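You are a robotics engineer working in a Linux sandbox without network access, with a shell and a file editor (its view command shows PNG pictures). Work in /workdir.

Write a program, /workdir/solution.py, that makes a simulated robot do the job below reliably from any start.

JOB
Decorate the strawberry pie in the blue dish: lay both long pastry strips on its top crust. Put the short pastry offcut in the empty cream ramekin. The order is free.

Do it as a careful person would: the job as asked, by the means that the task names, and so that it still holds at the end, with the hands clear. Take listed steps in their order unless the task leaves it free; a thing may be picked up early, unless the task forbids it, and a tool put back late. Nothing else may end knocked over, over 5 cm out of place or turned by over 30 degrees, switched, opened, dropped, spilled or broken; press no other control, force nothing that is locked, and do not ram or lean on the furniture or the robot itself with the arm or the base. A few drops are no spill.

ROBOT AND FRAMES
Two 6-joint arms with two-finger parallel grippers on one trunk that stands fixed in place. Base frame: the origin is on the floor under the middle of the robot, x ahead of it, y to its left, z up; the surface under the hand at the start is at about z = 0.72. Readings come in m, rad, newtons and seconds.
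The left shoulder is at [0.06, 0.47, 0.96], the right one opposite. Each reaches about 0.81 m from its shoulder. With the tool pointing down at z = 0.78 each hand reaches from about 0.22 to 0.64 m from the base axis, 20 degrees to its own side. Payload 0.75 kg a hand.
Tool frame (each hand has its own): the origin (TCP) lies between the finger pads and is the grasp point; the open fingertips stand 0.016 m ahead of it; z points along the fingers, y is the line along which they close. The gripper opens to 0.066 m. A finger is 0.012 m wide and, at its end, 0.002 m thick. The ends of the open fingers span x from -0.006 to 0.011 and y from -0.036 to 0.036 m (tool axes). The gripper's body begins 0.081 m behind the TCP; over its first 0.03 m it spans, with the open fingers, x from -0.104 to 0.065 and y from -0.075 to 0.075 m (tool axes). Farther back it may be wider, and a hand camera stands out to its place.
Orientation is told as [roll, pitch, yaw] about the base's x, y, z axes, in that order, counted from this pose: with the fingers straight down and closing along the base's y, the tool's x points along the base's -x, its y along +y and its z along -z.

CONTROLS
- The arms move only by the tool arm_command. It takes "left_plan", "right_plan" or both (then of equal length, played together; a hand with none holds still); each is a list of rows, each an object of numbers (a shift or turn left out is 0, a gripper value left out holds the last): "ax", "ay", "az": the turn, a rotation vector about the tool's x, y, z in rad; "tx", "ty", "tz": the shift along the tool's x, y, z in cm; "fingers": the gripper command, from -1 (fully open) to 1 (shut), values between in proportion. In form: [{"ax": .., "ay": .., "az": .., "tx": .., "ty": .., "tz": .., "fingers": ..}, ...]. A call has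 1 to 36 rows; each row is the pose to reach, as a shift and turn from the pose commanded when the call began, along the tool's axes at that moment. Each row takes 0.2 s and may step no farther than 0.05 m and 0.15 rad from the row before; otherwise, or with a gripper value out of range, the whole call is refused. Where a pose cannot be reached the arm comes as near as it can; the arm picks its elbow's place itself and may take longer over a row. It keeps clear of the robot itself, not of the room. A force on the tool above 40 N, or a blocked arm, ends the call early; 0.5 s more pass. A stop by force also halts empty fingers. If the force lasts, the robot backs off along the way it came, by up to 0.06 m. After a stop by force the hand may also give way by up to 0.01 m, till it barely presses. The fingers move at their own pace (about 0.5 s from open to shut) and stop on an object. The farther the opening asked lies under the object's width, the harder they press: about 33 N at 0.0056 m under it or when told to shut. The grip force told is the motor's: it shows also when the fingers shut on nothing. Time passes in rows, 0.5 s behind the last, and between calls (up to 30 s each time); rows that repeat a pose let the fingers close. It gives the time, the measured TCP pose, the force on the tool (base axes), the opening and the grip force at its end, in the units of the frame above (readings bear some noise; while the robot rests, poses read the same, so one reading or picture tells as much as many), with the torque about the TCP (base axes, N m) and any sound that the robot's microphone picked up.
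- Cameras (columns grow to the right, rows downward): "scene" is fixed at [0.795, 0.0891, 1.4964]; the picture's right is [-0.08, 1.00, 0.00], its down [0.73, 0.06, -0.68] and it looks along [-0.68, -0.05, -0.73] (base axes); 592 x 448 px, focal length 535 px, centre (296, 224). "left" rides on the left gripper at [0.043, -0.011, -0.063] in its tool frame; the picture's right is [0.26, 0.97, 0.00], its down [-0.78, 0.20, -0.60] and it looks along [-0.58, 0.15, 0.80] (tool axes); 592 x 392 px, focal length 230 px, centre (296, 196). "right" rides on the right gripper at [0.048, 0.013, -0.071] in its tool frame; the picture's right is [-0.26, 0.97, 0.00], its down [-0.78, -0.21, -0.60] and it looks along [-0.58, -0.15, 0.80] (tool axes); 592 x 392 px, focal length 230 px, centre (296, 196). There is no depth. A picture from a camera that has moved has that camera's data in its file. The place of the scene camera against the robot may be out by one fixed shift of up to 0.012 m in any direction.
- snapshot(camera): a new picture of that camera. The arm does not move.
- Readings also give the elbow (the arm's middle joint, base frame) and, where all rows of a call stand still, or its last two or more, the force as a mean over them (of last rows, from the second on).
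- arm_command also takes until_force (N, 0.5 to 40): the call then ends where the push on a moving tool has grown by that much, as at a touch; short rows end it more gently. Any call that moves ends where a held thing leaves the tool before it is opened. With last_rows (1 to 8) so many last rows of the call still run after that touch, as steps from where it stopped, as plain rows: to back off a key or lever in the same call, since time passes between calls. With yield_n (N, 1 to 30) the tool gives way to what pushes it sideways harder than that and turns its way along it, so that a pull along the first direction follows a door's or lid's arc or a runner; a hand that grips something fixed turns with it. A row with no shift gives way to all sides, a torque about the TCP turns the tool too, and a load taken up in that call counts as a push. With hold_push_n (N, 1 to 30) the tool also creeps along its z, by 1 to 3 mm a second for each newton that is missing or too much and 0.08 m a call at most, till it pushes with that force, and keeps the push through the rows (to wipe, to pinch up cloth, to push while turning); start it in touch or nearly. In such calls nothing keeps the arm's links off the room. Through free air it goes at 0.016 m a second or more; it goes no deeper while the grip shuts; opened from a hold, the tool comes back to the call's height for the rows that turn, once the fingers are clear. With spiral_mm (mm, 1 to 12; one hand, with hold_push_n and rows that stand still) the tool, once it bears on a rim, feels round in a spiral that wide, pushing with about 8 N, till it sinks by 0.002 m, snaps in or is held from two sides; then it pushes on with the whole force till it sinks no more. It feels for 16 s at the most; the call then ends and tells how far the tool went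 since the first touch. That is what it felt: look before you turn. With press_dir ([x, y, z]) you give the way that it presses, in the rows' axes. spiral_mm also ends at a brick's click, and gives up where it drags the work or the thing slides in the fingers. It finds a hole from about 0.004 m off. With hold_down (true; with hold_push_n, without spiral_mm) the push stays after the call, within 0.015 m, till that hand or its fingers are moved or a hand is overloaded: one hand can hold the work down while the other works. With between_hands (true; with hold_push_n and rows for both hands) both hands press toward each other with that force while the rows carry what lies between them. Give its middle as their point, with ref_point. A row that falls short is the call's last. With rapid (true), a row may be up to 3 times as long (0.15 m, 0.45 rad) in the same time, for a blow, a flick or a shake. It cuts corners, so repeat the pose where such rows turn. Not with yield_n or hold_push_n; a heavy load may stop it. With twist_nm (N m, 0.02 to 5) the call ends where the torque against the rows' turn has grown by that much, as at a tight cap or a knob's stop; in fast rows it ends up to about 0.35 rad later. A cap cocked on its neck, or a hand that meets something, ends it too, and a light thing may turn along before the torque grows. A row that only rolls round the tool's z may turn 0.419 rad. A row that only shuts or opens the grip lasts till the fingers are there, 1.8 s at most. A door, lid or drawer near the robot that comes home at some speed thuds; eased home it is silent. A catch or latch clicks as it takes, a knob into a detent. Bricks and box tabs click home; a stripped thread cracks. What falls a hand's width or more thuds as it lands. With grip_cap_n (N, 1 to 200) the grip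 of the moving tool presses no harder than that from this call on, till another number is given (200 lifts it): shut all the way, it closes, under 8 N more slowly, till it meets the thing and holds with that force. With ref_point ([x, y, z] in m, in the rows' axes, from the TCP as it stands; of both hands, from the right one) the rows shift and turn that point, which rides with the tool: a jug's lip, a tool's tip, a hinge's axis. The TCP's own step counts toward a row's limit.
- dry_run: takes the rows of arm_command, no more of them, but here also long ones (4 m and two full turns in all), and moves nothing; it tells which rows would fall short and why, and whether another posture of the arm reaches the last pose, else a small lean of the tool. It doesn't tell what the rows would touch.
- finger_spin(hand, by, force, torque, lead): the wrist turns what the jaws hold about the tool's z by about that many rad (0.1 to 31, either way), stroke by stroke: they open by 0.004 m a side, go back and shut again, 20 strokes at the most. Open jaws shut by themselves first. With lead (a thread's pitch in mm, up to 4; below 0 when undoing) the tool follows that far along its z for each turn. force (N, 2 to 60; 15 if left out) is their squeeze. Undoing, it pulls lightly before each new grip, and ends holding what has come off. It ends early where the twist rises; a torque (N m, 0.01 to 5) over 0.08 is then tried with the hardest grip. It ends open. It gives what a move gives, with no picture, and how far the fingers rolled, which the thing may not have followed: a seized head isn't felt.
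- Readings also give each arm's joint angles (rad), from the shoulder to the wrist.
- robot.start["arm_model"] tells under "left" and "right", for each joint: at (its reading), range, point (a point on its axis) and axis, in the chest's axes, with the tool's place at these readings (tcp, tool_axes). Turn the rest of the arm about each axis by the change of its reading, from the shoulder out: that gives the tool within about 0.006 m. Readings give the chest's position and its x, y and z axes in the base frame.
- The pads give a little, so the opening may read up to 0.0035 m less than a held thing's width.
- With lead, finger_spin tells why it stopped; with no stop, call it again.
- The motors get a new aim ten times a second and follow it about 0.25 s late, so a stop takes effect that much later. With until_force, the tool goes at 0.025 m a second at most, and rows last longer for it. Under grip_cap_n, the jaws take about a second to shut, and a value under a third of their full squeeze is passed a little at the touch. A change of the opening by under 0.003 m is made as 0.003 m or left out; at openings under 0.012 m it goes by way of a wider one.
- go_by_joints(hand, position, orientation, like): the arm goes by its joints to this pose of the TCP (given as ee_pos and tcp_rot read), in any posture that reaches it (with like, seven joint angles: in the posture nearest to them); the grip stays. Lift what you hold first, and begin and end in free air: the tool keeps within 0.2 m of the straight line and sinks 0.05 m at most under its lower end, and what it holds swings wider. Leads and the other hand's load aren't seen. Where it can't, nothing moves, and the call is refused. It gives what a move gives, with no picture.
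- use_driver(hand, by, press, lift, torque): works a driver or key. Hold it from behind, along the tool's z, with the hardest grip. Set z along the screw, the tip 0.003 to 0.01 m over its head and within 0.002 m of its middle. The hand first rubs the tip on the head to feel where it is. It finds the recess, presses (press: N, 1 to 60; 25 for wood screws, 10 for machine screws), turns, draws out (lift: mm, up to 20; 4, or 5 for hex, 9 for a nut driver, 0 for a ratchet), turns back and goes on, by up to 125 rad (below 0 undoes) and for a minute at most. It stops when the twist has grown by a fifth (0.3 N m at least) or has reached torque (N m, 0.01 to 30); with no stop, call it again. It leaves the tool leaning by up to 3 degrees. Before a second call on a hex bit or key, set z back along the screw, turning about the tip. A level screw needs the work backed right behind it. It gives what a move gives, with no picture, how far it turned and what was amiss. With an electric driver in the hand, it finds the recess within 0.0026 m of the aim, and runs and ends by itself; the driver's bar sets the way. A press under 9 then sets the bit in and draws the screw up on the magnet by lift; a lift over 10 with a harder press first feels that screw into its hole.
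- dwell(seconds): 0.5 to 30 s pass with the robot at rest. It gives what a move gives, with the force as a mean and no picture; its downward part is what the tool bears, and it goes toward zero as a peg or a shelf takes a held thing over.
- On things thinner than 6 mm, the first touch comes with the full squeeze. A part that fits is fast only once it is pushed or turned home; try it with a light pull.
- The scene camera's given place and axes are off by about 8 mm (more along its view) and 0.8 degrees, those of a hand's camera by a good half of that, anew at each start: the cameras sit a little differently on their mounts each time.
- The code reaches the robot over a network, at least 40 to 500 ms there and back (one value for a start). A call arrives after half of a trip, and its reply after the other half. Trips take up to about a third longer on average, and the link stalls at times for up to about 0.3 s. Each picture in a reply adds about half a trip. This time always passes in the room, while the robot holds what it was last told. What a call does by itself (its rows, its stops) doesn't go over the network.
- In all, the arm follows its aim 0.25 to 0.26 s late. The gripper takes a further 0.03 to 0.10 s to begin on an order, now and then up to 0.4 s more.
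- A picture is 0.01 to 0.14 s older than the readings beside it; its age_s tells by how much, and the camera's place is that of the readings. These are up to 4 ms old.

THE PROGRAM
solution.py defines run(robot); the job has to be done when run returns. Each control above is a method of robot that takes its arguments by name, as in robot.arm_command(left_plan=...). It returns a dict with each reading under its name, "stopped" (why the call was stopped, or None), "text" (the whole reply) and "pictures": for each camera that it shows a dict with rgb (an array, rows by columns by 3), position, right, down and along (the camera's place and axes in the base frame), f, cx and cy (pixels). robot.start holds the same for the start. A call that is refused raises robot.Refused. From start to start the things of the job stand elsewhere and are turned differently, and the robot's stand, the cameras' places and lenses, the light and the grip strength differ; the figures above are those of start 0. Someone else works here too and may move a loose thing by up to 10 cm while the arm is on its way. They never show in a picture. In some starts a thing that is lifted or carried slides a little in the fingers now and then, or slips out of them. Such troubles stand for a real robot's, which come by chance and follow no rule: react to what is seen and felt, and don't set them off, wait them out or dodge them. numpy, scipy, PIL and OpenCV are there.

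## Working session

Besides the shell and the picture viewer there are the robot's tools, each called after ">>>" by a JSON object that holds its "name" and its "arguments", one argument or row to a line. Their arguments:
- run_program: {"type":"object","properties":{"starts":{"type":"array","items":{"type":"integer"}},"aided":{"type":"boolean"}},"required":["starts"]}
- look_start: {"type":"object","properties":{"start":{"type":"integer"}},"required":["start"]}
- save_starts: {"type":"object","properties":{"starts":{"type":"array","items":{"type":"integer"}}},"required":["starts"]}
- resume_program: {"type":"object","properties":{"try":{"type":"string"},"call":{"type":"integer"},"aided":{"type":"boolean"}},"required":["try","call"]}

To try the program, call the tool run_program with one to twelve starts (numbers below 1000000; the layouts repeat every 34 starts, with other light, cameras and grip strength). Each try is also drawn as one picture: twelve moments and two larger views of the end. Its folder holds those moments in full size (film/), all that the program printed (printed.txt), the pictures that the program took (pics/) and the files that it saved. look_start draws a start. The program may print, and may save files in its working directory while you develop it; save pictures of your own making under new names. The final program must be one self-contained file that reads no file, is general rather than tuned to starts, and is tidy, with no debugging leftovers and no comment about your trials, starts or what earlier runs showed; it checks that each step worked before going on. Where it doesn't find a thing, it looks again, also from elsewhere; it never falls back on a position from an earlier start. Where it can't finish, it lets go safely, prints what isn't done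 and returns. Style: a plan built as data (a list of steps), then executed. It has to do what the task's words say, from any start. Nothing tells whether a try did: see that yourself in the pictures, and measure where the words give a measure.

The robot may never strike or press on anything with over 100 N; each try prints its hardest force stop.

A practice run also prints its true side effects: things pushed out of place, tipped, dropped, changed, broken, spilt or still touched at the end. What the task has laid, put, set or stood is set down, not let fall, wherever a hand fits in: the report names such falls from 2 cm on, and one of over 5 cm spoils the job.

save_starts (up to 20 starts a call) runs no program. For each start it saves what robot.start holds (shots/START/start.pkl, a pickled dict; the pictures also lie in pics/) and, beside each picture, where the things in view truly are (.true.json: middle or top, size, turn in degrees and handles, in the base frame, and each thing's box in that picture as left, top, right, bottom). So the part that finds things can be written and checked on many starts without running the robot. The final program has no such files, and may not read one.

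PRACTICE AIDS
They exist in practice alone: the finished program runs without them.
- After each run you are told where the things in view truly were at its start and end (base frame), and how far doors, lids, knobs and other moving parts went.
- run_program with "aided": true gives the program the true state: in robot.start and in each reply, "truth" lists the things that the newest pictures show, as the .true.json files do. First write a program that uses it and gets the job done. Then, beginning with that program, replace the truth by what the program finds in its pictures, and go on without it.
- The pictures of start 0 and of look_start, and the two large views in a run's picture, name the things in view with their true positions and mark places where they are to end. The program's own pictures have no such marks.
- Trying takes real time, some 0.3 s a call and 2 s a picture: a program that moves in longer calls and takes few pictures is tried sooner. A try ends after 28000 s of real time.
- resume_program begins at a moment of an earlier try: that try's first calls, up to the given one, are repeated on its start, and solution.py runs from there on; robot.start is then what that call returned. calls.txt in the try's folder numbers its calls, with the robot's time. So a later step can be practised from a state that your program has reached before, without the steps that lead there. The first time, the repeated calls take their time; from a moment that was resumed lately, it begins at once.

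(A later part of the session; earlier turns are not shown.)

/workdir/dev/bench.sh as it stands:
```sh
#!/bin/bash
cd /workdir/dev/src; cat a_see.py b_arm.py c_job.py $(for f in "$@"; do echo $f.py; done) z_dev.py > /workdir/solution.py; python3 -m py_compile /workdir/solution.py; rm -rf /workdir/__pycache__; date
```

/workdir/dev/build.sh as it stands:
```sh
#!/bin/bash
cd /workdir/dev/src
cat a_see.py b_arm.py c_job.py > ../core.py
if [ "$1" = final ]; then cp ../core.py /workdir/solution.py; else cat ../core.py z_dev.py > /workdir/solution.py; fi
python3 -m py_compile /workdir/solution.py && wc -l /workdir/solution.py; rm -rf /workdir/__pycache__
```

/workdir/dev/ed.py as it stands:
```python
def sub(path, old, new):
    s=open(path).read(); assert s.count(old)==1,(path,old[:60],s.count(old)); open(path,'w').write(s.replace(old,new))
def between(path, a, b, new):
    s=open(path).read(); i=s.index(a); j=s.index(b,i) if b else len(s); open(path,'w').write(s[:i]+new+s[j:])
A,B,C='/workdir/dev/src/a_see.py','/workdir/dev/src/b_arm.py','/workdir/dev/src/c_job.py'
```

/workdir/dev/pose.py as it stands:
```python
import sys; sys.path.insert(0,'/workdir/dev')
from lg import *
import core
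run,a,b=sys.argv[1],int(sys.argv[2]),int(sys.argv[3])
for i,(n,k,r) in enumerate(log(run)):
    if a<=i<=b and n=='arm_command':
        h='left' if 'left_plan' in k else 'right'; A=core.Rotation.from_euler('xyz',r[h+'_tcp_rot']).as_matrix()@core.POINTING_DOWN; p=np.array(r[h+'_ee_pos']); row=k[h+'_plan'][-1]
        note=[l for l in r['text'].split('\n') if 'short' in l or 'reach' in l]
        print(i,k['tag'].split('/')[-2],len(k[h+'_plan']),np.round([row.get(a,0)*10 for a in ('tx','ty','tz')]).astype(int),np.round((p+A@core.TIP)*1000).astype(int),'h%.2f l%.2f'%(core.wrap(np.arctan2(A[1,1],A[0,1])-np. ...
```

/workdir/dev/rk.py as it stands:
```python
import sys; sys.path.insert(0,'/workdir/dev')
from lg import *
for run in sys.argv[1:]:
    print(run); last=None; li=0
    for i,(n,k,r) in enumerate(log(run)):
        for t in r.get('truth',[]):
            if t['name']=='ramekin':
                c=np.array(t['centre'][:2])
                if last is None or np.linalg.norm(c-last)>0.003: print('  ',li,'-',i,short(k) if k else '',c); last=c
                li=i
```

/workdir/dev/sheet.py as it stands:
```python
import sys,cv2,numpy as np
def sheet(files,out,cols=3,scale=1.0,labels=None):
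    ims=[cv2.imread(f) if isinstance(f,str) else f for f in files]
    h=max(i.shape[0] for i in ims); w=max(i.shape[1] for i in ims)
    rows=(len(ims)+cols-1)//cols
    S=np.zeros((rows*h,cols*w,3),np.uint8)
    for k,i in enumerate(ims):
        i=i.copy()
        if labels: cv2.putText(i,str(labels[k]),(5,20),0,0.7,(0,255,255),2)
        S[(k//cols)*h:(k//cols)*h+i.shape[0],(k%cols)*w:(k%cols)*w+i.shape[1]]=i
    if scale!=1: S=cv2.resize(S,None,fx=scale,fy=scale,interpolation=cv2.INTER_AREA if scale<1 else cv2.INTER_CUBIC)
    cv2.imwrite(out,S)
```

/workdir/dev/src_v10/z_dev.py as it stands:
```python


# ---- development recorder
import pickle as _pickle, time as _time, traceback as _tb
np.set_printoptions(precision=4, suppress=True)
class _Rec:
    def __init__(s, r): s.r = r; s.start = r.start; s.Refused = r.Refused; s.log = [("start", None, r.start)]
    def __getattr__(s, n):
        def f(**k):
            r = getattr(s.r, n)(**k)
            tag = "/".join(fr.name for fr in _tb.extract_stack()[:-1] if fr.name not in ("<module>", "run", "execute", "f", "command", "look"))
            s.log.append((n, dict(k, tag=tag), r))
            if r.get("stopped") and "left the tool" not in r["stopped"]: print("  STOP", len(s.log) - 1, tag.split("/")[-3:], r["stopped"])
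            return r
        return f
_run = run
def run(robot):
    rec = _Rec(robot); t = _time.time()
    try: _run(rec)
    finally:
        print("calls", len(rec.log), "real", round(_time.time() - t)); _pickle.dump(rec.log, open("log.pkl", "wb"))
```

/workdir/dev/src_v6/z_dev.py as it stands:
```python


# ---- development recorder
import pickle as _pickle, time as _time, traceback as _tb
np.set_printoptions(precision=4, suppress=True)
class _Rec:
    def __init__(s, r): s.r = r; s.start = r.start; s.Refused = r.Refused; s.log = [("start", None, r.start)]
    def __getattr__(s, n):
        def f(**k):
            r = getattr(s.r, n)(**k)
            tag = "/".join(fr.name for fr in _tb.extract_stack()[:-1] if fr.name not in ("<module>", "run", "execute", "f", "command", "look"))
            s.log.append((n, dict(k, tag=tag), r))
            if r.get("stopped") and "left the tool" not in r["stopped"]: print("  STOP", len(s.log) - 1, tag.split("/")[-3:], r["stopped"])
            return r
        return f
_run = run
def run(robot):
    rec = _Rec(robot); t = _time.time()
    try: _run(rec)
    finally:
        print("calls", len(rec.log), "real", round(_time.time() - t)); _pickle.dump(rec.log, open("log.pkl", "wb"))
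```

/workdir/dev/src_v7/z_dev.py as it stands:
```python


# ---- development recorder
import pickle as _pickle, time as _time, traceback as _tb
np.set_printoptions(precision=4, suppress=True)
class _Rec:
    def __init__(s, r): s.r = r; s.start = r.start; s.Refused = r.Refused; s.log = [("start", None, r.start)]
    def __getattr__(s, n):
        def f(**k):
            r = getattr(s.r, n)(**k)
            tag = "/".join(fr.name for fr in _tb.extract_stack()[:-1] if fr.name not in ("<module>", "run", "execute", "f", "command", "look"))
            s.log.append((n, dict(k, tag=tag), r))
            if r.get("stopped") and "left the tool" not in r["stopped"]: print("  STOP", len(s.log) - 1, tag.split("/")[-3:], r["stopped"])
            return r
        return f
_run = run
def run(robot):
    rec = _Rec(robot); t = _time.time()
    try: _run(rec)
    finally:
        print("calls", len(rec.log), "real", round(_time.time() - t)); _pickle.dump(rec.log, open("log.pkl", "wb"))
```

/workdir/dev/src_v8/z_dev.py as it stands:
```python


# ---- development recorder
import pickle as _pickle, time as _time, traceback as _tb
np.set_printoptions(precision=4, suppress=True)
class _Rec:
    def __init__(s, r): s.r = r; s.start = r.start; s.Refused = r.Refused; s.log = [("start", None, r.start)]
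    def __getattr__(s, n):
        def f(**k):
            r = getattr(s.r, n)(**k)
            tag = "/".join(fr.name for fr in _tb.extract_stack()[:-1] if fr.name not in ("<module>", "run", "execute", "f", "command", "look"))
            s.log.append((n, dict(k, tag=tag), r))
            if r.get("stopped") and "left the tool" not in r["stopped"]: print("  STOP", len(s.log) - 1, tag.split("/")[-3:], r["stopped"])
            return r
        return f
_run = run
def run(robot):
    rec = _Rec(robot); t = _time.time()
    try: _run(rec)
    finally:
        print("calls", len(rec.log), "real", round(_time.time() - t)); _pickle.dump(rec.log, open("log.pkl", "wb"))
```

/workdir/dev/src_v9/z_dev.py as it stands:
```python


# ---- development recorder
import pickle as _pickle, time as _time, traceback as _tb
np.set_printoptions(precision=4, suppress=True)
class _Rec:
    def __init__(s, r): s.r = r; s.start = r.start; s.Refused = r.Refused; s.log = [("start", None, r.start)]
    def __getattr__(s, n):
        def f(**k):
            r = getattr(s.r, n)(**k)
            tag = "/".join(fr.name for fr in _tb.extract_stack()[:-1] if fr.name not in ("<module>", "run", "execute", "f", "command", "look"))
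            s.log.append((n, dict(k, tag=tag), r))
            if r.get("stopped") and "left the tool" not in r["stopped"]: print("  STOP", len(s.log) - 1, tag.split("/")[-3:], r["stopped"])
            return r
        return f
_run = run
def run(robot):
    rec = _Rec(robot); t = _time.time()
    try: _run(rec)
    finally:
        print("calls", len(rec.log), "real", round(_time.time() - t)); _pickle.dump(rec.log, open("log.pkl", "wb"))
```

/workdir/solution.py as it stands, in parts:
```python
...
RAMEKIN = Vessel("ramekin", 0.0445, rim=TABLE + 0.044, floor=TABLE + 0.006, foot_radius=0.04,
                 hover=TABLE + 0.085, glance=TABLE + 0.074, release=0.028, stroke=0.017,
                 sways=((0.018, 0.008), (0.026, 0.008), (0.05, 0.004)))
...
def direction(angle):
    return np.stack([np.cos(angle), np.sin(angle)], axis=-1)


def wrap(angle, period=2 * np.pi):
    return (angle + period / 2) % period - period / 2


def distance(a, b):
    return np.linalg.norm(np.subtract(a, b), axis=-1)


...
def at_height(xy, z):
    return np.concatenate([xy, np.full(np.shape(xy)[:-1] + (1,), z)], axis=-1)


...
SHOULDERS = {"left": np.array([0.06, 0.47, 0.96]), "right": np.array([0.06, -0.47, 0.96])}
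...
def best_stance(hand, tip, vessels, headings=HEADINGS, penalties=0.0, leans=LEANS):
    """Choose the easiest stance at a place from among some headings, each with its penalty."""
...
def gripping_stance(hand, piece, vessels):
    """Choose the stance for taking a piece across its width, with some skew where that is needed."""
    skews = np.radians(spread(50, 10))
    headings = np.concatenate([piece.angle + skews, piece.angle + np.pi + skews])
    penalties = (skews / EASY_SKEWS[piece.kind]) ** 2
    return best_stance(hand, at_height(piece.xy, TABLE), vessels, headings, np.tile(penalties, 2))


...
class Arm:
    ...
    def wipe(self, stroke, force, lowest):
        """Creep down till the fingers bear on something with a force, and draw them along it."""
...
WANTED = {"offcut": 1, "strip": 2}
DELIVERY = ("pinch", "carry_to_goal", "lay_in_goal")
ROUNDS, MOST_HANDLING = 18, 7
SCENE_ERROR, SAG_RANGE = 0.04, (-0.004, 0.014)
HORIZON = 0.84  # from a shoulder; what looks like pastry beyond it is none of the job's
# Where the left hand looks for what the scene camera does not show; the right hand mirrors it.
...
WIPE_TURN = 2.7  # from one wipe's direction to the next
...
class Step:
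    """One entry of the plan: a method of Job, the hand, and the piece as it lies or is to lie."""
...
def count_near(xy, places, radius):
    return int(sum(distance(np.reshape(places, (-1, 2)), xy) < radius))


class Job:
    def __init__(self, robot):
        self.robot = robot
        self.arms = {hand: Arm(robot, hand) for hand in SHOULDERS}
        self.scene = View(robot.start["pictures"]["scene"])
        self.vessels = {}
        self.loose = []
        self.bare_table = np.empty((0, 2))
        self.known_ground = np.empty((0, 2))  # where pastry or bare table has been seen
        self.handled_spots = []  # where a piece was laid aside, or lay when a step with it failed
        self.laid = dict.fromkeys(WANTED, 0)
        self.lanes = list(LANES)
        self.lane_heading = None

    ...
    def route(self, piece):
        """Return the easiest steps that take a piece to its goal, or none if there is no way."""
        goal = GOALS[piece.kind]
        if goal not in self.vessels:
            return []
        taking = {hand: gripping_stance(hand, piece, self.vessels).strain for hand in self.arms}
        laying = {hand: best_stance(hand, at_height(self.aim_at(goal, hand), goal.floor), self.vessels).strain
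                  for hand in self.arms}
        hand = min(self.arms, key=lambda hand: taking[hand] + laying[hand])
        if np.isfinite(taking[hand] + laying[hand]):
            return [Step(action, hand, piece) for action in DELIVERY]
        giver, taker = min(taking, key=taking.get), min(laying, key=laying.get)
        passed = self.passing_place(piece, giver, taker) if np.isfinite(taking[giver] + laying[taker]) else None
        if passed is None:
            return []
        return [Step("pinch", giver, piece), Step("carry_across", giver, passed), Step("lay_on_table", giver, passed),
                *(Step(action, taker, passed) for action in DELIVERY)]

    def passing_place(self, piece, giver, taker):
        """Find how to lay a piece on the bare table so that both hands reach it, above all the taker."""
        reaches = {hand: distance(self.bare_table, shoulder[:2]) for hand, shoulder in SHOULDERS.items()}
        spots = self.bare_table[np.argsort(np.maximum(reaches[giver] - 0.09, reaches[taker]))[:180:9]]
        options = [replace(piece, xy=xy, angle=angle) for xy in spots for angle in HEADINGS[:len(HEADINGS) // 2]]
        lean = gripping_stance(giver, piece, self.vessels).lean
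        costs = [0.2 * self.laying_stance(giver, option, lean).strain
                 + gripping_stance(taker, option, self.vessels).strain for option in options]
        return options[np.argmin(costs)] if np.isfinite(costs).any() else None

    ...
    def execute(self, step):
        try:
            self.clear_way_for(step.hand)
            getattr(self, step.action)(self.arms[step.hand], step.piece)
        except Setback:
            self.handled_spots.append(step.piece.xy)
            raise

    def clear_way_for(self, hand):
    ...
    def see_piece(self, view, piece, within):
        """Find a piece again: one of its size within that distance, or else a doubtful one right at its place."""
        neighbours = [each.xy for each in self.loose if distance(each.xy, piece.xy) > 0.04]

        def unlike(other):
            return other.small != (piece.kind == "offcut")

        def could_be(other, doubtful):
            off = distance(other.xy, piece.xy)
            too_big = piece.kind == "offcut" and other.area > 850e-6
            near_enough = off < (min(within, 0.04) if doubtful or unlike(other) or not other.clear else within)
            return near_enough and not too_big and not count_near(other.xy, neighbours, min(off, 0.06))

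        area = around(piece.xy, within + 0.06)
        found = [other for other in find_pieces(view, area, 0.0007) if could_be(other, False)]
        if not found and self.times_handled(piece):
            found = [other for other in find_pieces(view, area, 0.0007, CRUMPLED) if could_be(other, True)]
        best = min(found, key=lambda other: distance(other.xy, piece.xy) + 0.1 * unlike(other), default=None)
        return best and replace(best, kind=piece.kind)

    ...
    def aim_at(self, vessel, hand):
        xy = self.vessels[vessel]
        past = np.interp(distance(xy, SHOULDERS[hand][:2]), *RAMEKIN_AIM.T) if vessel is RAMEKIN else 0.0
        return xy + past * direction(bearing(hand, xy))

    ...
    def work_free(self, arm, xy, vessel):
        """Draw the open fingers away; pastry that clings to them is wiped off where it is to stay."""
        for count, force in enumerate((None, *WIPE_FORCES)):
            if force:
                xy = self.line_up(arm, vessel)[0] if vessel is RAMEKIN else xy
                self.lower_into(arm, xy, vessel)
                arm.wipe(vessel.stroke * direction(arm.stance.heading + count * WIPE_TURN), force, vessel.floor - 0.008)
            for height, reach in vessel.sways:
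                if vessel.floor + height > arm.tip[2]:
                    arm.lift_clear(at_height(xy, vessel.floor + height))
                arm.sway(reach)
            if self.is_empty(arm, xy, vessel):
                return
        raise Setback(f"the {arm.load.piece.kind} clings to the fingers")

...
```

```bash
cd /workdir && python3 - <<'E'
import sys; sys.path.insert(0,'dev')
from ed import *
sub(C,"if distance(each.xy, piece.xy) > 0.04]","if distance(each.xy, piece.xy) > SCENE_ERROR + 0.01]")
sub(C,"""            too_big = piece.kind == "offcut" and other.area > 850e-6
""","""            too_big = piece.kind == "offcut" and other.area > 850e-6 and self.laid["strip"] < WANTED["strip"]
""")
between(C,"        taking = {hand: gripping_stance","    def passing_place","""        taking = {hand: gripping_stance(hand, piece, self.vessels).strain
                  + SETBACK_STRAIN * count_near(piece.xy, self.setbacks[hand], 0.06) for hand in self.arms}
        laying = {hand: best_stance(hand, at_height(self.aim_at(goal, hand), goal.floor), self.vessels).strain
                  for hand in self.arms}
        hand = min(self.arms, key=lambda hand: taking[hand] + laying[hand])
        giver, taker = min(taking, key=taking.get), min(laying, key=laying.get)
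        alone, together = taking[hand] + laying[hand], taking[giver] + PASSING_STRAIN + laying[taker]
        passed = self.passing_place(piece, giver, taker) if together < alone else None
        if passed is None:
            return [Step(action, hand, piece) for action in DELIVERY] if np.isfinite(alone) else []
        return [Step("pinch", giver, piece), Step("carry_across", giver, passed), Step("lay_on_table", giver, passed),
                *(Step(action, taker, passed) for action in DELIVERY)]

""")
sub(C,"""ROUNDS, MOST_HANDLING = 18, 7
""","""ROUNDS, MOST_HANDLING = 18, 7
PASSING_STRAIN, SETBACK_STRAIN = 10, 3  # for passing a piece on, and for each time that a hand has failed with it
""")
sub(C,"""        self.laid = dict.fromkeys(WANTED, 0)
""","""        self.setbacks = {hand: [] for hand in SHOULDERS}  # those of them where this hand failed
        self.laid = dict.fromkeys(WANTED, 0)
""")
sub(C,"""            self.handled_spots.append(step.piece.xy)
""","""            self.handled_spots.append(step.piece.xy)
            self.setbacks[step.hand].append(step.piece.xy)
""")
sub(C,"""                arm.wipe(vessel.stroke * direction(arm.stance.heading + count * WIPE_TURN), force, vessel.floor - 0.008)
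""","""                on_rim = vessel is RAMEKIN and arm.stance.lean > 0.3  # a backward stroke would drag it along
                way = arm.stance.heading + wrap(count * WIPE_TURN, np.pi if on_rim else 2 * np.pi)
                arm.wipe(vessel.stroke * direction(way), force, vessel.floor - 0.008)
""")
E
dev/build.sh final; awk 'length>120' solution.py; cat dev/plans.py | head -40
```

```text
1282 /workdir/solution.py
import sys,pickle,glob; sys.path.insert(0,'/workdir/dev')
from core import *
import json
for s in map(int,sys.argv[1:]):
    if not glob.glob(f'/workdir/shots/{s}/start.pkl'): continue
    st=pickle.load(open(f'/workdir/shots/{s}/start.pkl','rb'))
    T={}
    for f in glob.glob(f'/workdir/shots/{s}/**/*.true.json',recursive=True):
        j=json.load(open(f)); 
        for t in (j if isinstance(j,list) else j.get('things',j.get('truth'))): T[(t['name'],tuple(np.round(t['centre'][:2],2)))]=t
    job=Job.__new__(Job); job.arms=dict.fromkeys(SHOULDERS); job.vessels={}; job.loose=[]; job.handled_spots=[]
    for (n,_),t in T.items():
        xy=np.array(t['centre'][:2])
        if n=='ramekin': job.vessels[RAMEKIN]=xy
        if n=='pie dish': job.vessels[PIE]=xy
        if n in('pastry strip','pastry offcut'):
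            c=np.array(t['corners'])[:,:2]; e=max((c[1]-c[0],c[2]-c[1]),key=np.linalg.norm)
            job.loose.append(Piece(xy,np.arctan2(e[1],e[0]),0,True,None,0,n[7:]))
    v=View(st['pictures']['scene']); ps=[p for p in find_pieces(v,WORK_AREA,0.001)]
    cl=[p for p in ps if p.clear]
    job.bare_table=find_bare_table(v,cl[0].xy,0.004) if cl else np.empty((0,2))
    kg=np.vstack([job.bare_table,*(p.xy for p in job.loose)])
    bad=[np.round(p.xy,2).tolist() for p in ps if not p.clear and (distance(kg,p.xy)<0.05).any() and min(distance(p.xy,q.xy) for q in job.loose)>0.05 and all(distance(p.xy,xy)>V.radius+0.01 for V,xy in job.vessels.items())]
    out=[]
    for step in job.plan():
        if step.action=='pinch':
            g=gripping_stance(step.hand,step.piece,job.vessels); out.append(f"{step.piece.kind[0]}{step.hand[0].upper()}{np.degrees(g.lean):.0f}"+(f"/{np.degrees(wrap(g.heading-step.piece.angle,np.pi)):.0f}" if abs(wrap(g.heading-step.piece.angle,np.pi))>0.01 else ''))
    if len(sys.argv)<4: print([(p.kind,p.xy,round(np.degrees(p.angle)),round(np.degrees(bearing('left',p.xy))),[round(distance(p.xy,S[:2]),3) for S in SHOULDERS.values()]) for p in job.loose],[(V.name,xy,[round(distance(xy,S[:2]),3) for S in SHOULDERS.values()]) for V,xy in job.vessels.items()],[(st.action,st.piece.xy.round(3),round(np.degrees(st.piece.angle))) for st in job.plan() if st.action=='lay_on_table'])
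    print(s,' '.join(out),('decoys',bad) if bad else '',end='; ')
```

```bash
cd /workdir && sed -i 's/job.handled_spots=\[\]/job.handled_spots=[]; job.setbacks={h:[] for h in SHOULDERS}/' dev/plans.py && python3 dev/plans.py $(seq 102 135) | fold -w 200; dev/bench.sh probe
```

```text
102 oR2 sL2 sL2 ; 103 oR2 sL2 sL2 ; 104 oR2 sL2 sL2 ; 105 oR2 sL2 sL2 ; 106 sL18 sL22 oL42 oR16 ; 107 oR2 sL2 sL2 ; 108 sL18 sL22 oL42 oR16 ; 109 oR2 sL2 sL2 ; 110 oR2 sR2 sR2 ; 111 oR2 sL2 sL2 ; 112 
sL42 sL50/10 ; 113 oR2 sL2 sL2 ; 114 oR2 sL2 sL2 ; 115 sL18 sL22 oL42 oR24 ; 116 oR2 sL2 sL2 ; 117 oR2 sL2 sL2 ; 118 oR2 sL2 sL2 ; 119 sL18 sL22 oL42 oR20 ; 120 sL18 sL22 oL42 oR12 ; 121 oR2 sL2 sL2 ;
 122 oR2 sL2 sL2 ; 123 oR2 sL2 sL2 ; 124 oR4 sL2 sL2 ; 125 oR2 sL2 sL2 ; 126 oR2 sL2 sL2 ; 127 oR4 sL2 sL2 ; 128 oR4 sL2 sL2 ; 129 oR2 sL2 sL2 ; 130 oR2 sL2 sL2 ; 131 oR2 sL2 sL2 ; 132 oR2 sL2 sL2 ; 1
33 oR2 sL2 sL2 ; 134 oR2 sL2 sL2 ; 135 oR2 sL2 sL2 ; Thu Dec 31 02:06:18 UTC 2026
```

```bash
cd /workdir && dev/bench.sh probe resume; sed -n '152p' runs/090_start242/calls.txt; sed -n '171p' runs/090_start149/calls.txt
```

```text
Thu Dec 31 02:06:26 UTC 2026
152 204.8 s snapshot
171 199.4 s snapshot
```

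>>> {"name": "resume_program", "arguments": {
  "try": "090_start242",
  "call": 152,
  "aided": true
}}

```text
start 242: the program ran to its end; ended at 410 s after 155 calls; force stops 0; side effects: none; picture: runs/091_start242/film.png
truly, at the start (base frame, m): pastry offcut middle [0.671, 0.077, 0.722]; ramekin middle [0.615, -0.097, 0.743], turned 6.0 degrees; pastry strip middle [0.581, 0.126, 0.722]; strawberry pie middle [0.378, 0.36, 0.753]; pastry strip middle [0.646, 0.201, 0.722]; pie dish middle [0.38, 0.358, 0.751], turned 45.0 degrees; baking sheet middle [0.396, 0.368, 0.729], turned 45.0 degrees
truly, at the end (base frame, m): pastry offcut middle [0.613, -0.121, 0.731]; ramekin middle [0.596, -0.112, 0.743], turned 5.0 degrees; pastry strip middle [0.361, 0.327, 0.782]; strawberry pie middle [0.378, 0.36, 0.753]; pastry strip middle [0.369, 0.392, 0.78]; pie dish middle [0.38, 0.358, 0.751], turned 45.0 degrees; baking sheet middle [0.396, 0.368, 0.729], turned 45.0 degrees
o53L 12.1 >9.0 >t H44 f43:0 o43R l20 8.9 >3.6! >r H48 H49:245 w f51:0 ok
calls 156 real 291
```

>>> {"name": "resume_program", "arguments": {
  "try": "090_start149",
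  "call": 171,
  "aided": true
}}

```text
start 149: the program ran to its end; ended at 463 s after 221 calls; force stops 1, the hardest at 40 N; side effects: none; picture: runs/092_start149/film.png
truly, at the start (base frame, m): pastry offcut middle [0.671, 0.077, 0.722]; ramekin middle [0.647, -0.142, 0.743], turned -91.0 degrees; pastry strip middle [0.581, 0.125, 0.722]; strawberry pie middle [0.378, 0.36, 0.753]; pastry strip middle [0.646, 0.201, 0.722]; pie dish middle [0.38, 0.358, 0.751], turned 45.0 degrees; baking sheet middle [0.396, 0.368, 0.729], turned 45.0 degrees
truly, at the end (base frame, m): pastry offcut middle [0.638, -0.147, 0.733]; ramekin middle [0.643, -0.144, 0.743], turned -93.0 degrees; pastry strip middle [0.36, 0.332, 0.783]; strawberry pie middle [0.378, 0.36, 0.753]; pastry strip middle [0.415, 0.39, 0.78]; pie dish middle [0.38, 0.358, 0.751], turned 45.0 degrees; baking sheet middle [0.396, 0.368, 0.729], turned 45.0 degrees
o52L l8 11.6 >7.9! >6.9 >t H41 H38:325 w f41:0   STOP 101 ['straddle', 'move', 'play'] stopped in row 4 (right hand): the force on the tool passed its limit at 40 N (the readings are from after the stop); the commanded pose is now the measured one
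Setback: the right hand ran into something.
o44L 14.4 >5.0 >t H50 f50:0 o45R l22 6.4 >2.6 >r H56 f59:0 ok
calls 222 real 450
```

```bash
cd /workdir && python3 dev/pose.py 092_start149 90 106 j; python3 dev/lg.py 092_start149 truth 90 112 | grep offcut | cut -c1-140; python3 dev/rk.py 091_start242; python3 dev/lg.py 092_start149 pics 90 125
```

```text
90 move 1 [ -3   3 -30] [451  51 868] h-2.10 l0.16 R572 [ 8 -8 -6] [ 0.77  0.83  0.87  0.15  1.38 -1.35] 
91 move 16 [ 193 -326 -144] [270 399 974] h-0.00 l0.05 R314 [11 -4  1] [ 0.32 -0.46  2.25  0.    1.3   0.31] 
92 move 1 [0 1 5] [267 403 973] h0.01 l0.04 R314 [-7  3 -5] [ 0.33 -0.45  2.25 -0.02  1.32  0.34] 
93 move 15 [-147  391  119] [421  -6 868] h1.03 l0.35 R529 [-12 -16  -1] [ 0.9   0.66  1.22  0.05  0.92 -0.16] 
94 move 2 [11  5 37] [420   2 835] h1.05 l0.36 R527 [4 4 6] [ 0.9   0.72  1.22  0.06  0.84 -0.18] 
96 move 2 [  0  -1 -32] [411  -8 840] h1.06 l0.37 R516 [14 18 -4] [ 0.88  0.67  1.3   0.17  0.83 -0.26] 
97 move 1 [-11  -1 -22] [414  -8 865] h1.05 l0.41 R513 [14 17 -2] [ 0.87  0.61  1.32  0.17  0.82 -0.26] 
98 move 5 [-51   4  23] [436  46 886] h1.71 l0.63 R569 [-20 -18  -1] [ 0.78  0.85  0.9   0.58  1.08 -1.12] 
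99 move 5 [ 73  -3 102] [433  47 761] h1.72 l0.63 R566 [-18 -17   5] [ 0.78  1.05  0.92  0.68  0.93 -1.27] 
101 move 4 [-23 -11  46] [443  93 752] h1.69 l0.66 R589 [12 14 -1] [ 0.83  1.2   0.67  0.63  0.9  -1.17] right hand out of reach, approached as far as the arm can: row 4 (row 4: joint 2 at its end (1 is at
102 move 7 [-116 -148   -4] [383 259 979] h0.00 l0.03 R453 [-11   8  -5] [ 0.59  0.11  1.65 -0.02  1.37  0.59] 
103 lift_clear 2 [-13  -3 -11] [442  92 751] h1.68 l0.66 R588 [ 3  4 -7] [ 0.83  1.2   0.68  0.63  0.9  -1.17] 
104 move 3 [-16   0 -20] [444  92 776] h1.63 l0.71 R571 [22 22 -9] [ 0.83  1.07  0.87  0.7   0.75 -1.23] 
105 move 4 [ -22  -10 -100] [449  45 864] h1.69 l0.65 R568 [11 11 -5] [ 0.76  0.89  0.9   0.62  1.03 -1.16] 
106 move 13 [ -56  174 -170] [ 286  -42 1040] h-0.01 l0.08 R555 [-1 -2 -9] [ 1.1   0.4   1.02 -0.04  1.64  1.1 ] 
95 straddle/hover_over_piece offcut [0.429, 0.077, 0.723] top 0.731 sides [ 3. 41.]
100 straddle/hover_over_piece offcut [0.429, 0.077, 0.723] top 0.731 sides [ 3. 41.]
107 survey/look_at_scene offcut [0.429, 0.077, 0.723] top 0.731 sides [ 3. 41.]
111 straddle/hover_over_piece offcut [0.429, 0.077, 0.723] top 0.731 sides [ 3. 41.]
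091_start242
   0 - 0  [ 0.615 -0.097]
   87 - 88 set_opening/play [ 0.611 -0.099]
   90 - 91 move/play [ 0.609 -0.102]
   128 - 129 move/play [ 0.596 -0.112]
```

View /workdir/dev/view/a.png

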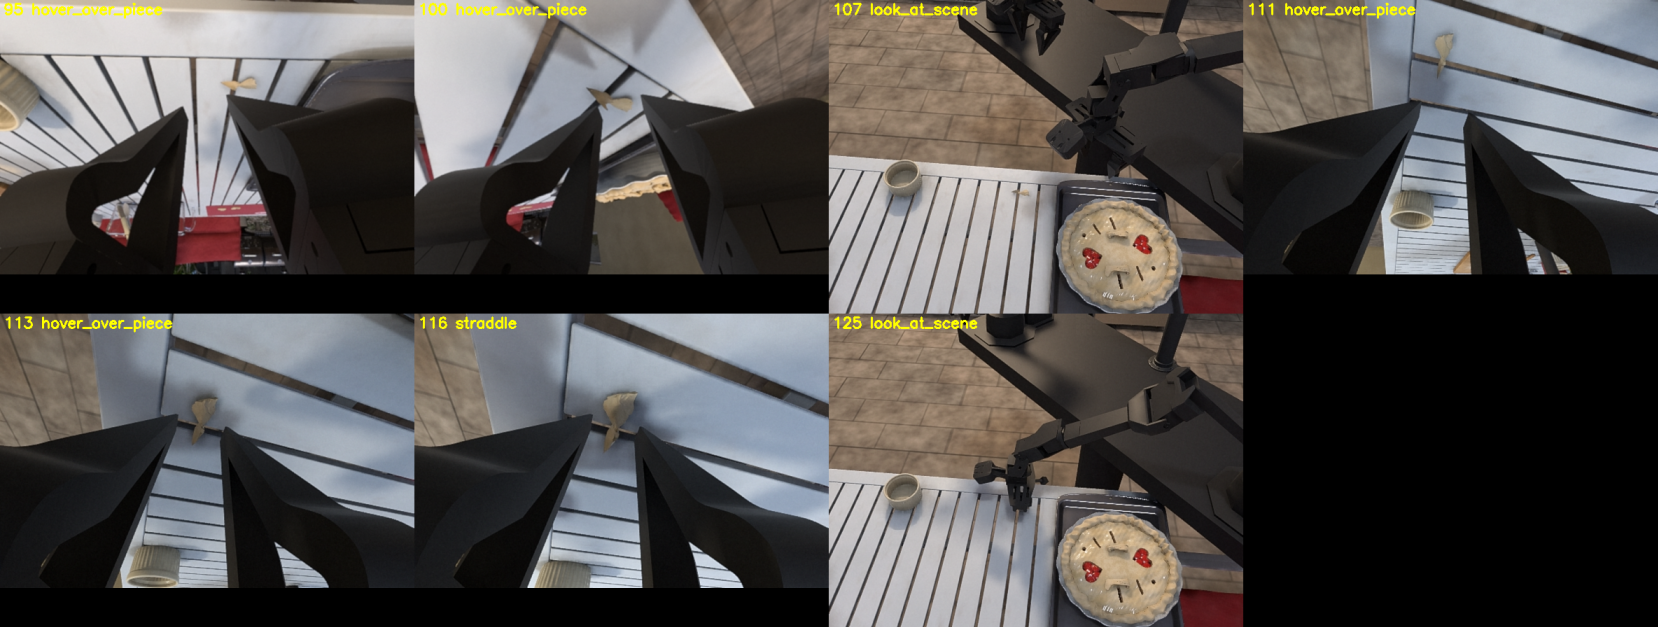

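```bash
cd /workdir && python3 dev/pose.py 091_start242 108 142 j; python3 dev/pose.py 090_start210 178 200 j;  python3 dev/rk.py 090_start210 090_start108
```

```text
108 move 6 [-10   3 -29] [ 618 -104  790] h0.53 l0.49 R570 [-2 -2 -8] [ 0.55  1.    0.88  0.12  0.78 -0.02] 
110 lower 1 [ 6 -1  8] [ 620 -104  791] h0.53 l0.50 R570 [ 9  4 -2] [ 0.55  1.    0.88  0.11  0.78 -0.01] 
111 lower 1 [7 0 8] [ 619 -101  788] h0.53 l0.51 R569 [14  7 -1] [ 0.56  1.    0.9   0.11  0.75 -0.01] 
112 lower 1 [ 7 -2  7] [ 617 -103  782] h0.53 l0.50 R567 [7 5 1] [ 0.56  1.    0.92  0.11  0.73 -0.01] 
113 lower 1 [ 6 -2  8] [ 616 -101  779] h0.54 l0.50 R567 [-7 -4  4] [ 0.56  1.    0.92  0.12  0.73 -0.02] 
114 lower 1 [ 5 -3  8] [ 615 -104  768] h0.54 l0.49 R567 [-20 -11   4] [ 0.56  1.02  0.92  0.12  0.73 -0.03] 
115 lower 1 [ 4 -2  9] [ 615 -106  757] h0.54 l0.48 R568 [-22 -12   5] [ 0.55  1.04  0.91  0.12  0.72 -0.03] 
116 lower 1 [ 4 -1  9] [ 616 -105  746] h0.54 l0.48 R569 [-21 -12   6] [ 0.55  1.07  0.89  0.12  0.71 -0.03] 
117 lower 1 [2 0 5] [ 617 -105  741] h0.53 l0.48 R571 [-20 -13   6] [ 0.55  1.08  0.88  0.12  0.71 -0.03] 
118 lower 1 [2 1 2] [ 618 -105  741] h0.53 l0.49 R571 [-20 -12   5] [ 0.55  1.09  0.88  0.12  0.7  -0.03] 
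119 lower 1 [1 0 2] [ 618 -105  740] h0.53 l0.48 R571 [-20 -12   6] [ 0.55  1.09  0.88  0.12  0.7  -0.03] 
120 lower 1 [2 1 1] [ 618 -104  739] h0.53 l0.49 R571 [-3 -2  4] [ 0.56  1.09  0.87  0.12  0.7  -0.03] 
121 lower 1 [2 0 1] [ 618 -104  739] h0.53 l0.49 R571 [-2 -2  6] [ 0.56  1.09  0.87  0.12  0.7  -0.02] 
122 lower 1 [1 0 2] [ 618 -104  739] h0.53 l0.49 R571 [-20 -13   8] [ 0.56  1.09  0.87  0.12  0.7  -0.02] 
123 wipe 1 [1 0 1] [ 619 -104  738] h0.53 l0.49 R572 [-21 -12   8] [ 0.56  1.1   0.86  0.11  0.7  -0.02] 
124 wipe 1 [1 0 1] [ 620 -103  737] h0.53 l0.48 R573 [-20 -12  10] [ 0.56  1.1   0.86  0.11  0.71 -0.02] 
125 wipe 1 [1 0 1] [ 620 -103  737] h0.53 l0.48 R573 [-12  -8   9] [ 0.56  1.1   0.86  0.11  0.71 -0.02] 
126 wipe 1 [1 0 1] [ 620 -103  737] h0.53 l0.48 R573 [-14 -11  11] [ 0.56  1.1   0.86  0.11  0.71 -0.02] 
127 wipe 5 [-14  -7   6] [630 -98 732] h0.54 l0.48 R587 [-25 -14   8] [ 0.55  1.18  0.7   0.11  0.79 -0.02] 
128 lift_clear 2 [-8  1 -8] [631 -98 733] h0.54 l0.48 R587 [-9 -3  3] [ 0.55  1.19  0.69  0.11  0.79 -0.02] 
129 move 3 [  8   3 -20] [ 615 -109  733] h0.53 l0.46 R571 [24 16 -5] [ 0.55  1.1   0.87  0.12  0.72 -0.03] 
130 move 2 [ -9   5 -11] [ 613 -109  737] h0.52 l0.45 R571 [ 6  3 -8] [ 0.55  1.09  0.88  0.12  0.74 -0.02] 
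131 move 2 [-8  4 -7] [ 617 -105  748] h0.53 l0.48 R571 [25 14 -8] [ 0.56  1.07  0.88  0.11  0.72 -0.02] 
132 sway 21 [-2  0 -4] [ 618 -104  756] h0.53 l0.48 R570 [23 14 -9] [ 0.56  1.06  0.88  0.11  0.73 -0.02] 
133 sway 21 [-2  0 -4] [ 617 -105  758] h0.53 l0.48 R570 [ 8  5 -8] [ 0.56  1.05  0.89  0.11  0.74 -0.02] 
134 lift_clear 2 [-10   2 -11] [ 619 -103  771] h0.53 l0.50 R570 [13  8 -7] [ 0.56  1.03  0.89  0.11  0.74 -0.02] 
135 move 1 [-1  1 -8] [ 617 -102  779] h0.54 l0.49 R570 [10  7 -7] [ 0.56  1.01  0.89  0.12  0.76 -0.02] 
136 sway 21 [-2  0 -4] [ 618 -104  787] h0.53 l0.48 R571 [-2 -1 -6] [ 0.55  1.    0.87  0.11  0.79 -0.02] 
137 move 1 [ -3   2 -10] [ 618 -103  798] h0.53 l0.49 R571 [24 15 -6] [ 0.56  0.98  0.88  0.11  0.8  -0.01] 
138 move 8 [-9  9 10] [624 -79 822] h1.24 l0.85 R569 [-24 -10   5] [ 0.43  1.02  0.89  0.9   0.81 -1.29] 
139 move 2 [21 -2 14] [623 -81 797] h1.24 l0.84 R571 [-23  -9   5] [ 0.43  1.07  0.88  0.9   0.81 -1.31] 
140 set_opening 2 [0 0 0] [624 -82 797] h1.24 l0.84 R572 [-23  -9   6] [ 0.42  1.07  0.87  0.91  0.81 -1.31] 
142 set_opening 2 [0 0 0] [625 -81 798] h1.24 l0.84 R572 [-14  -5   4] [ 0.42  1.07  0.86  0.9   0.81 -1.31] 
178 lower 1 [8 1 6] [ 688 -143  767] h0.51 l0.71 R569 [4 2 5] [ 0.48  1.08  0.89 -0.02  0.46 -0.02] 
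179 lower 1 [7 0 7] [ 687 -144  756] h0.51 l0.71 R569 [-2  0  5] [ 0.48  1.1   0.9  -0.02  0.44 -0.03] 
180 lower 1 [6 0 8] [ 685 -145  743] h0.51 l0.70 R569 [-20 -11   7] [ 0.48  1.12  0.9  -0.02  0.43 -0.03] 
181 lower 1 [1 0 3] [ 687 -143  741] h0.51 l0.71 R571 [-23 -11   7] [ 0.48  1.13  0.87  0.    0.43 -0.04] 
182 lower 1 [ 2 -1  1] [ 687 -142  741] h0.51 l0.71 R572 [-20 -10   9] [ 0.48  1.13  0.87  0.    0.43 -0.04] 
183 lower 1 [1 0 2] [ 688 -142  741] h0.51 l0.71 R572 [-15  -6   8] [ 0.48  1.14  0.87  0.    0.42 -0.04] 
184 lower 1 [1 0 2] [ 688 -142  741] h0.51 l0.72 R572 [-6 -2  8] [ 0.48  1.14  0.87  0.01  0.42 -0.05] 
185 lower 1 [1 0 2] [ 689 -142  740] h0.52 l0.72 R572 [-18  -8  11] [ 0.48  1.14  0.87  0.01  0.41 -0.05] 
186 set_opening 2 [0 0 0] [ 692 -141  744] h0.51 l0.73 R573 [-13  -8  11] [ 0.48  1.14  0.86  0.01  0.41 -0.04] 
187 lift_clear 1 [-2  0 -1] [ 692 -141  744] h0.51 l0.73 R573 [-11  -5   8] [ 0.48  1.14  0.86  0.01  0.41 -0.04] 
188 move 1 [ 2 -1 -6] [ 689 -142  743] h0.51 l0.71 R572 [11  7  1] [ 0.48  1.14  0.86  0.    0.44 -0.05] 
189 sway 21 [-3  0 -4] [ 686 -145  742] h0.52 l0.69 R572 [10  5  2] [ 0.48  1.13  0.87  0.01  0.45 -0.06] 
190 lift_clear 1 [-8  0 -5] [ 686 -146  742] h0.51 l0.69 R572 [18 10 -3] [ 0.48  1.13  0.87 -0.    0.45 -0.04] 
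191 move 2 [-10   0  -9] [ 683 -146  742] h0.51 l0.68 R571 [23 12 -9] [ 0.48  1.12  0.88  0.01  0.46 -0.05] 
192 move 2 [-11   0  -7] [ 684 -146  748] h0.51 l0.69 R570 [ 25  12 -10] [ 0.48  1.11  0.89  0.    0.46 -0.04] 
193 move 1 [-7  0 -3] [ 686 -146  752] h0.51 l0.70 R570 [10  5 -7] [ 0.48  1.1   0.89 -0.01  0.46 -0.03] 
194 sway 21 [-3  0 -4] [ 687 -146  759] h0.51 l0.70 R570 [14  7 -8] [ 0.48  1.09  0.88  0.    0.46 -0.04] 
195 lift_clear 2 [-12   0  -8] [ 691 -142  774] h0.51 l0.73 R570 [28 14 -9] [ 0.48  1.07  0.88 -0.01  0.46 -0.04] 
196 move 1 [-1  0 -6] [ 685 -144  776] h0.52 l0.69 R570 [-1  0 -8] [ 0.48  1.06  0.88  0.01  0.51 -0.05] 
197 sway 21 [-3  0 -4] [ 687 -145  783] h0.51 l0.69 R571 [14  7 -9] [ 0.48  1.05  0.87  0.01  0.52 -0.06] 
198 move 1 [ -9   0 -11] [ 687 -145  796] h0.52 l0.69 R572 [ 6  3 -8] [ 0.48  1.03  0.87  0.01  0.55 -0.06] 
199 move 3 [-17   3  14] [ 709 -123  829] h0.68 l0.91 R570 [2 2 4] [ 0.45  1.03  0.88  0.45  0.37 -0.6 ] 
200 move 2 [29 -1 14] [ 706 -128  800] h0.68 l0.87 R571 [-10  -4   6] [ 0.44  1.07  0.88  0.48  0.37 -0.62] 
090_start210
   0 - 0  [ 0.684 -0.159]
   185 - 186 set_opening/play [ 0.681 -0.162]
   187 - 188 move/play [ 0.678 -0.163]
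   188 - 189 sway/play [ 0.674 -0.167]
090_start108
   0 - 0  [ 0.684 -0.159]
   193 - 194 set_opening/play [ 0.681 -0.161]
   196 - 197 move/play [ 0.677 -0.162]
   197 - 198 sway/play [ 0.672 -0.165]
```

```bash
cd /workdir && python3 - <<'E'
import sys; sys.path.insert(0,'dev')
from ed import *
between(C,"                on_rim = vessel is RAMEKIN","            for height, reach in vessel.sways","""                on_rim = vessel is RAMEKIN and arm.stance.lean > 0.3  # any but a sideways stroke would drag it off
                way = arm.stance.heading + ((count + 0.5) * np.pi if on_rim else count * WIPE_TURN)
                arm.wipe(vessel.stroke * direction(way), force, vessel.floor - 0.008)
""")
E
dev/bench.sh probe resume
```

```text
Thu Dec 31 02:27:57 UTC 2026
```

>>> {"name": "resume_program", "arguments": {
  "try": "090_start242",
  "call": 152,
  "aided": true
}}

```text
start 242: the program ran to its end; ended at 327 s after 86 calls; force stops 0; side effects: none; picture: runs/093_start242/film.png
truly, at the start (base frame, m): pastry offcut middle [0.671, 0.077, 0.722]; ramekin middle [0.615, -0.097, 0.743], turned 6.0 degrees; pastry strip middle [0.581, 0.126, 0.722]; strawberry pie middle [0.378, 0.36, 0.753]; pastry strip middle [0.646, 0.201, 0.722]; pie dish middle [0.38, 0.358, 0.751], turned 45.0 degrees; baking sheet middle [0.396, 0.368, 0.729], turned 45.0 degrees
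truly, at the end (base frame, m): pastry offcut middle [0.434, 0.068, 0.724]; ramekin middle [0.615, -0.097, 0.743], turned 6.0 degrees; pastry strip middle [0.361, 0.327, 0.782]; strawberry pie middle [0.378, 0.36, 0.753]; pastry strip middle [0.369, 0.392, 0.78]; pie dish middle [0.38, 0.358, 0.751], turned 45.0 degrees; baking sheet middle [0.396, 0.368, 0.729], turned 45.0 degrees
o53L 12.1 >9.0 >t H43 f43:0 Setback: the offcut is not where it was.
Not done: 1 of 1 offcut(s) not seen to lie at the ramekin.
calls 87 real 123
```

```bash
cd /workdir && dev/build.sh final > /dev/null; python3 dev/lg.py 093_start242 truth 25 90 | grep offcut | cut -c1-140; python3 dev/lg.py 093_start242 pics 25 90
```

```text
30 carry/look_at_scene offcut [0.435, 0.057, 0.811] top 0.814 sides [43.  0.]
31 _run_code/lay_on_table offcut [0.435, 0.057, 0.811] top 0.814 sides [43.  0.]
32 <lambda>/_state offcut [0.435, 0.057, 0.811] top 0.813 sides [43.  0.]
47 pastry_at_fingers/pastry_at_fingers offcut [0.434, 0.068, 0.724] top 0.729 sides [ 0. 41.]
49 pastry_at_fingers/pastry_at_fingers offcut [0.434, 0.068, 0.724] top 0.729 sides [ 0. 41.]
59 straddle/hover_over_piece offcut [0.434, 0.068, 0.724] top 0.729 sides [ 0. 41.]
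64 survey/look_at_scene offcut [0.434, 0.068, 0.724] top 0.729 sides [ 0. 41.]
67 _run_code/survey offcut [0.434, 0.068, 0.724] top 0.729 sides [ 0. 41.]
70 _run_code/survey offcut [0.434, 0.068, 0.724] top 0.729 sides [ 0. 41.]
73 _run_code/survey offcut [0.434, 0.068, 0.724] top 0.729 sides [ 0. 41.]
77 _run_code/survey offcut [0.434, 0.068, 0.724] top 0.729 sides [ 0. 41.]
82 _run_code/survey offcut [0.434, 0.068, 0.724] top 0.729 sides [ 0. 41.]
86 _run_code/survey offcut [0.434, 0.068, 0.724] top 0.729 sides [ 0. 41.]
```

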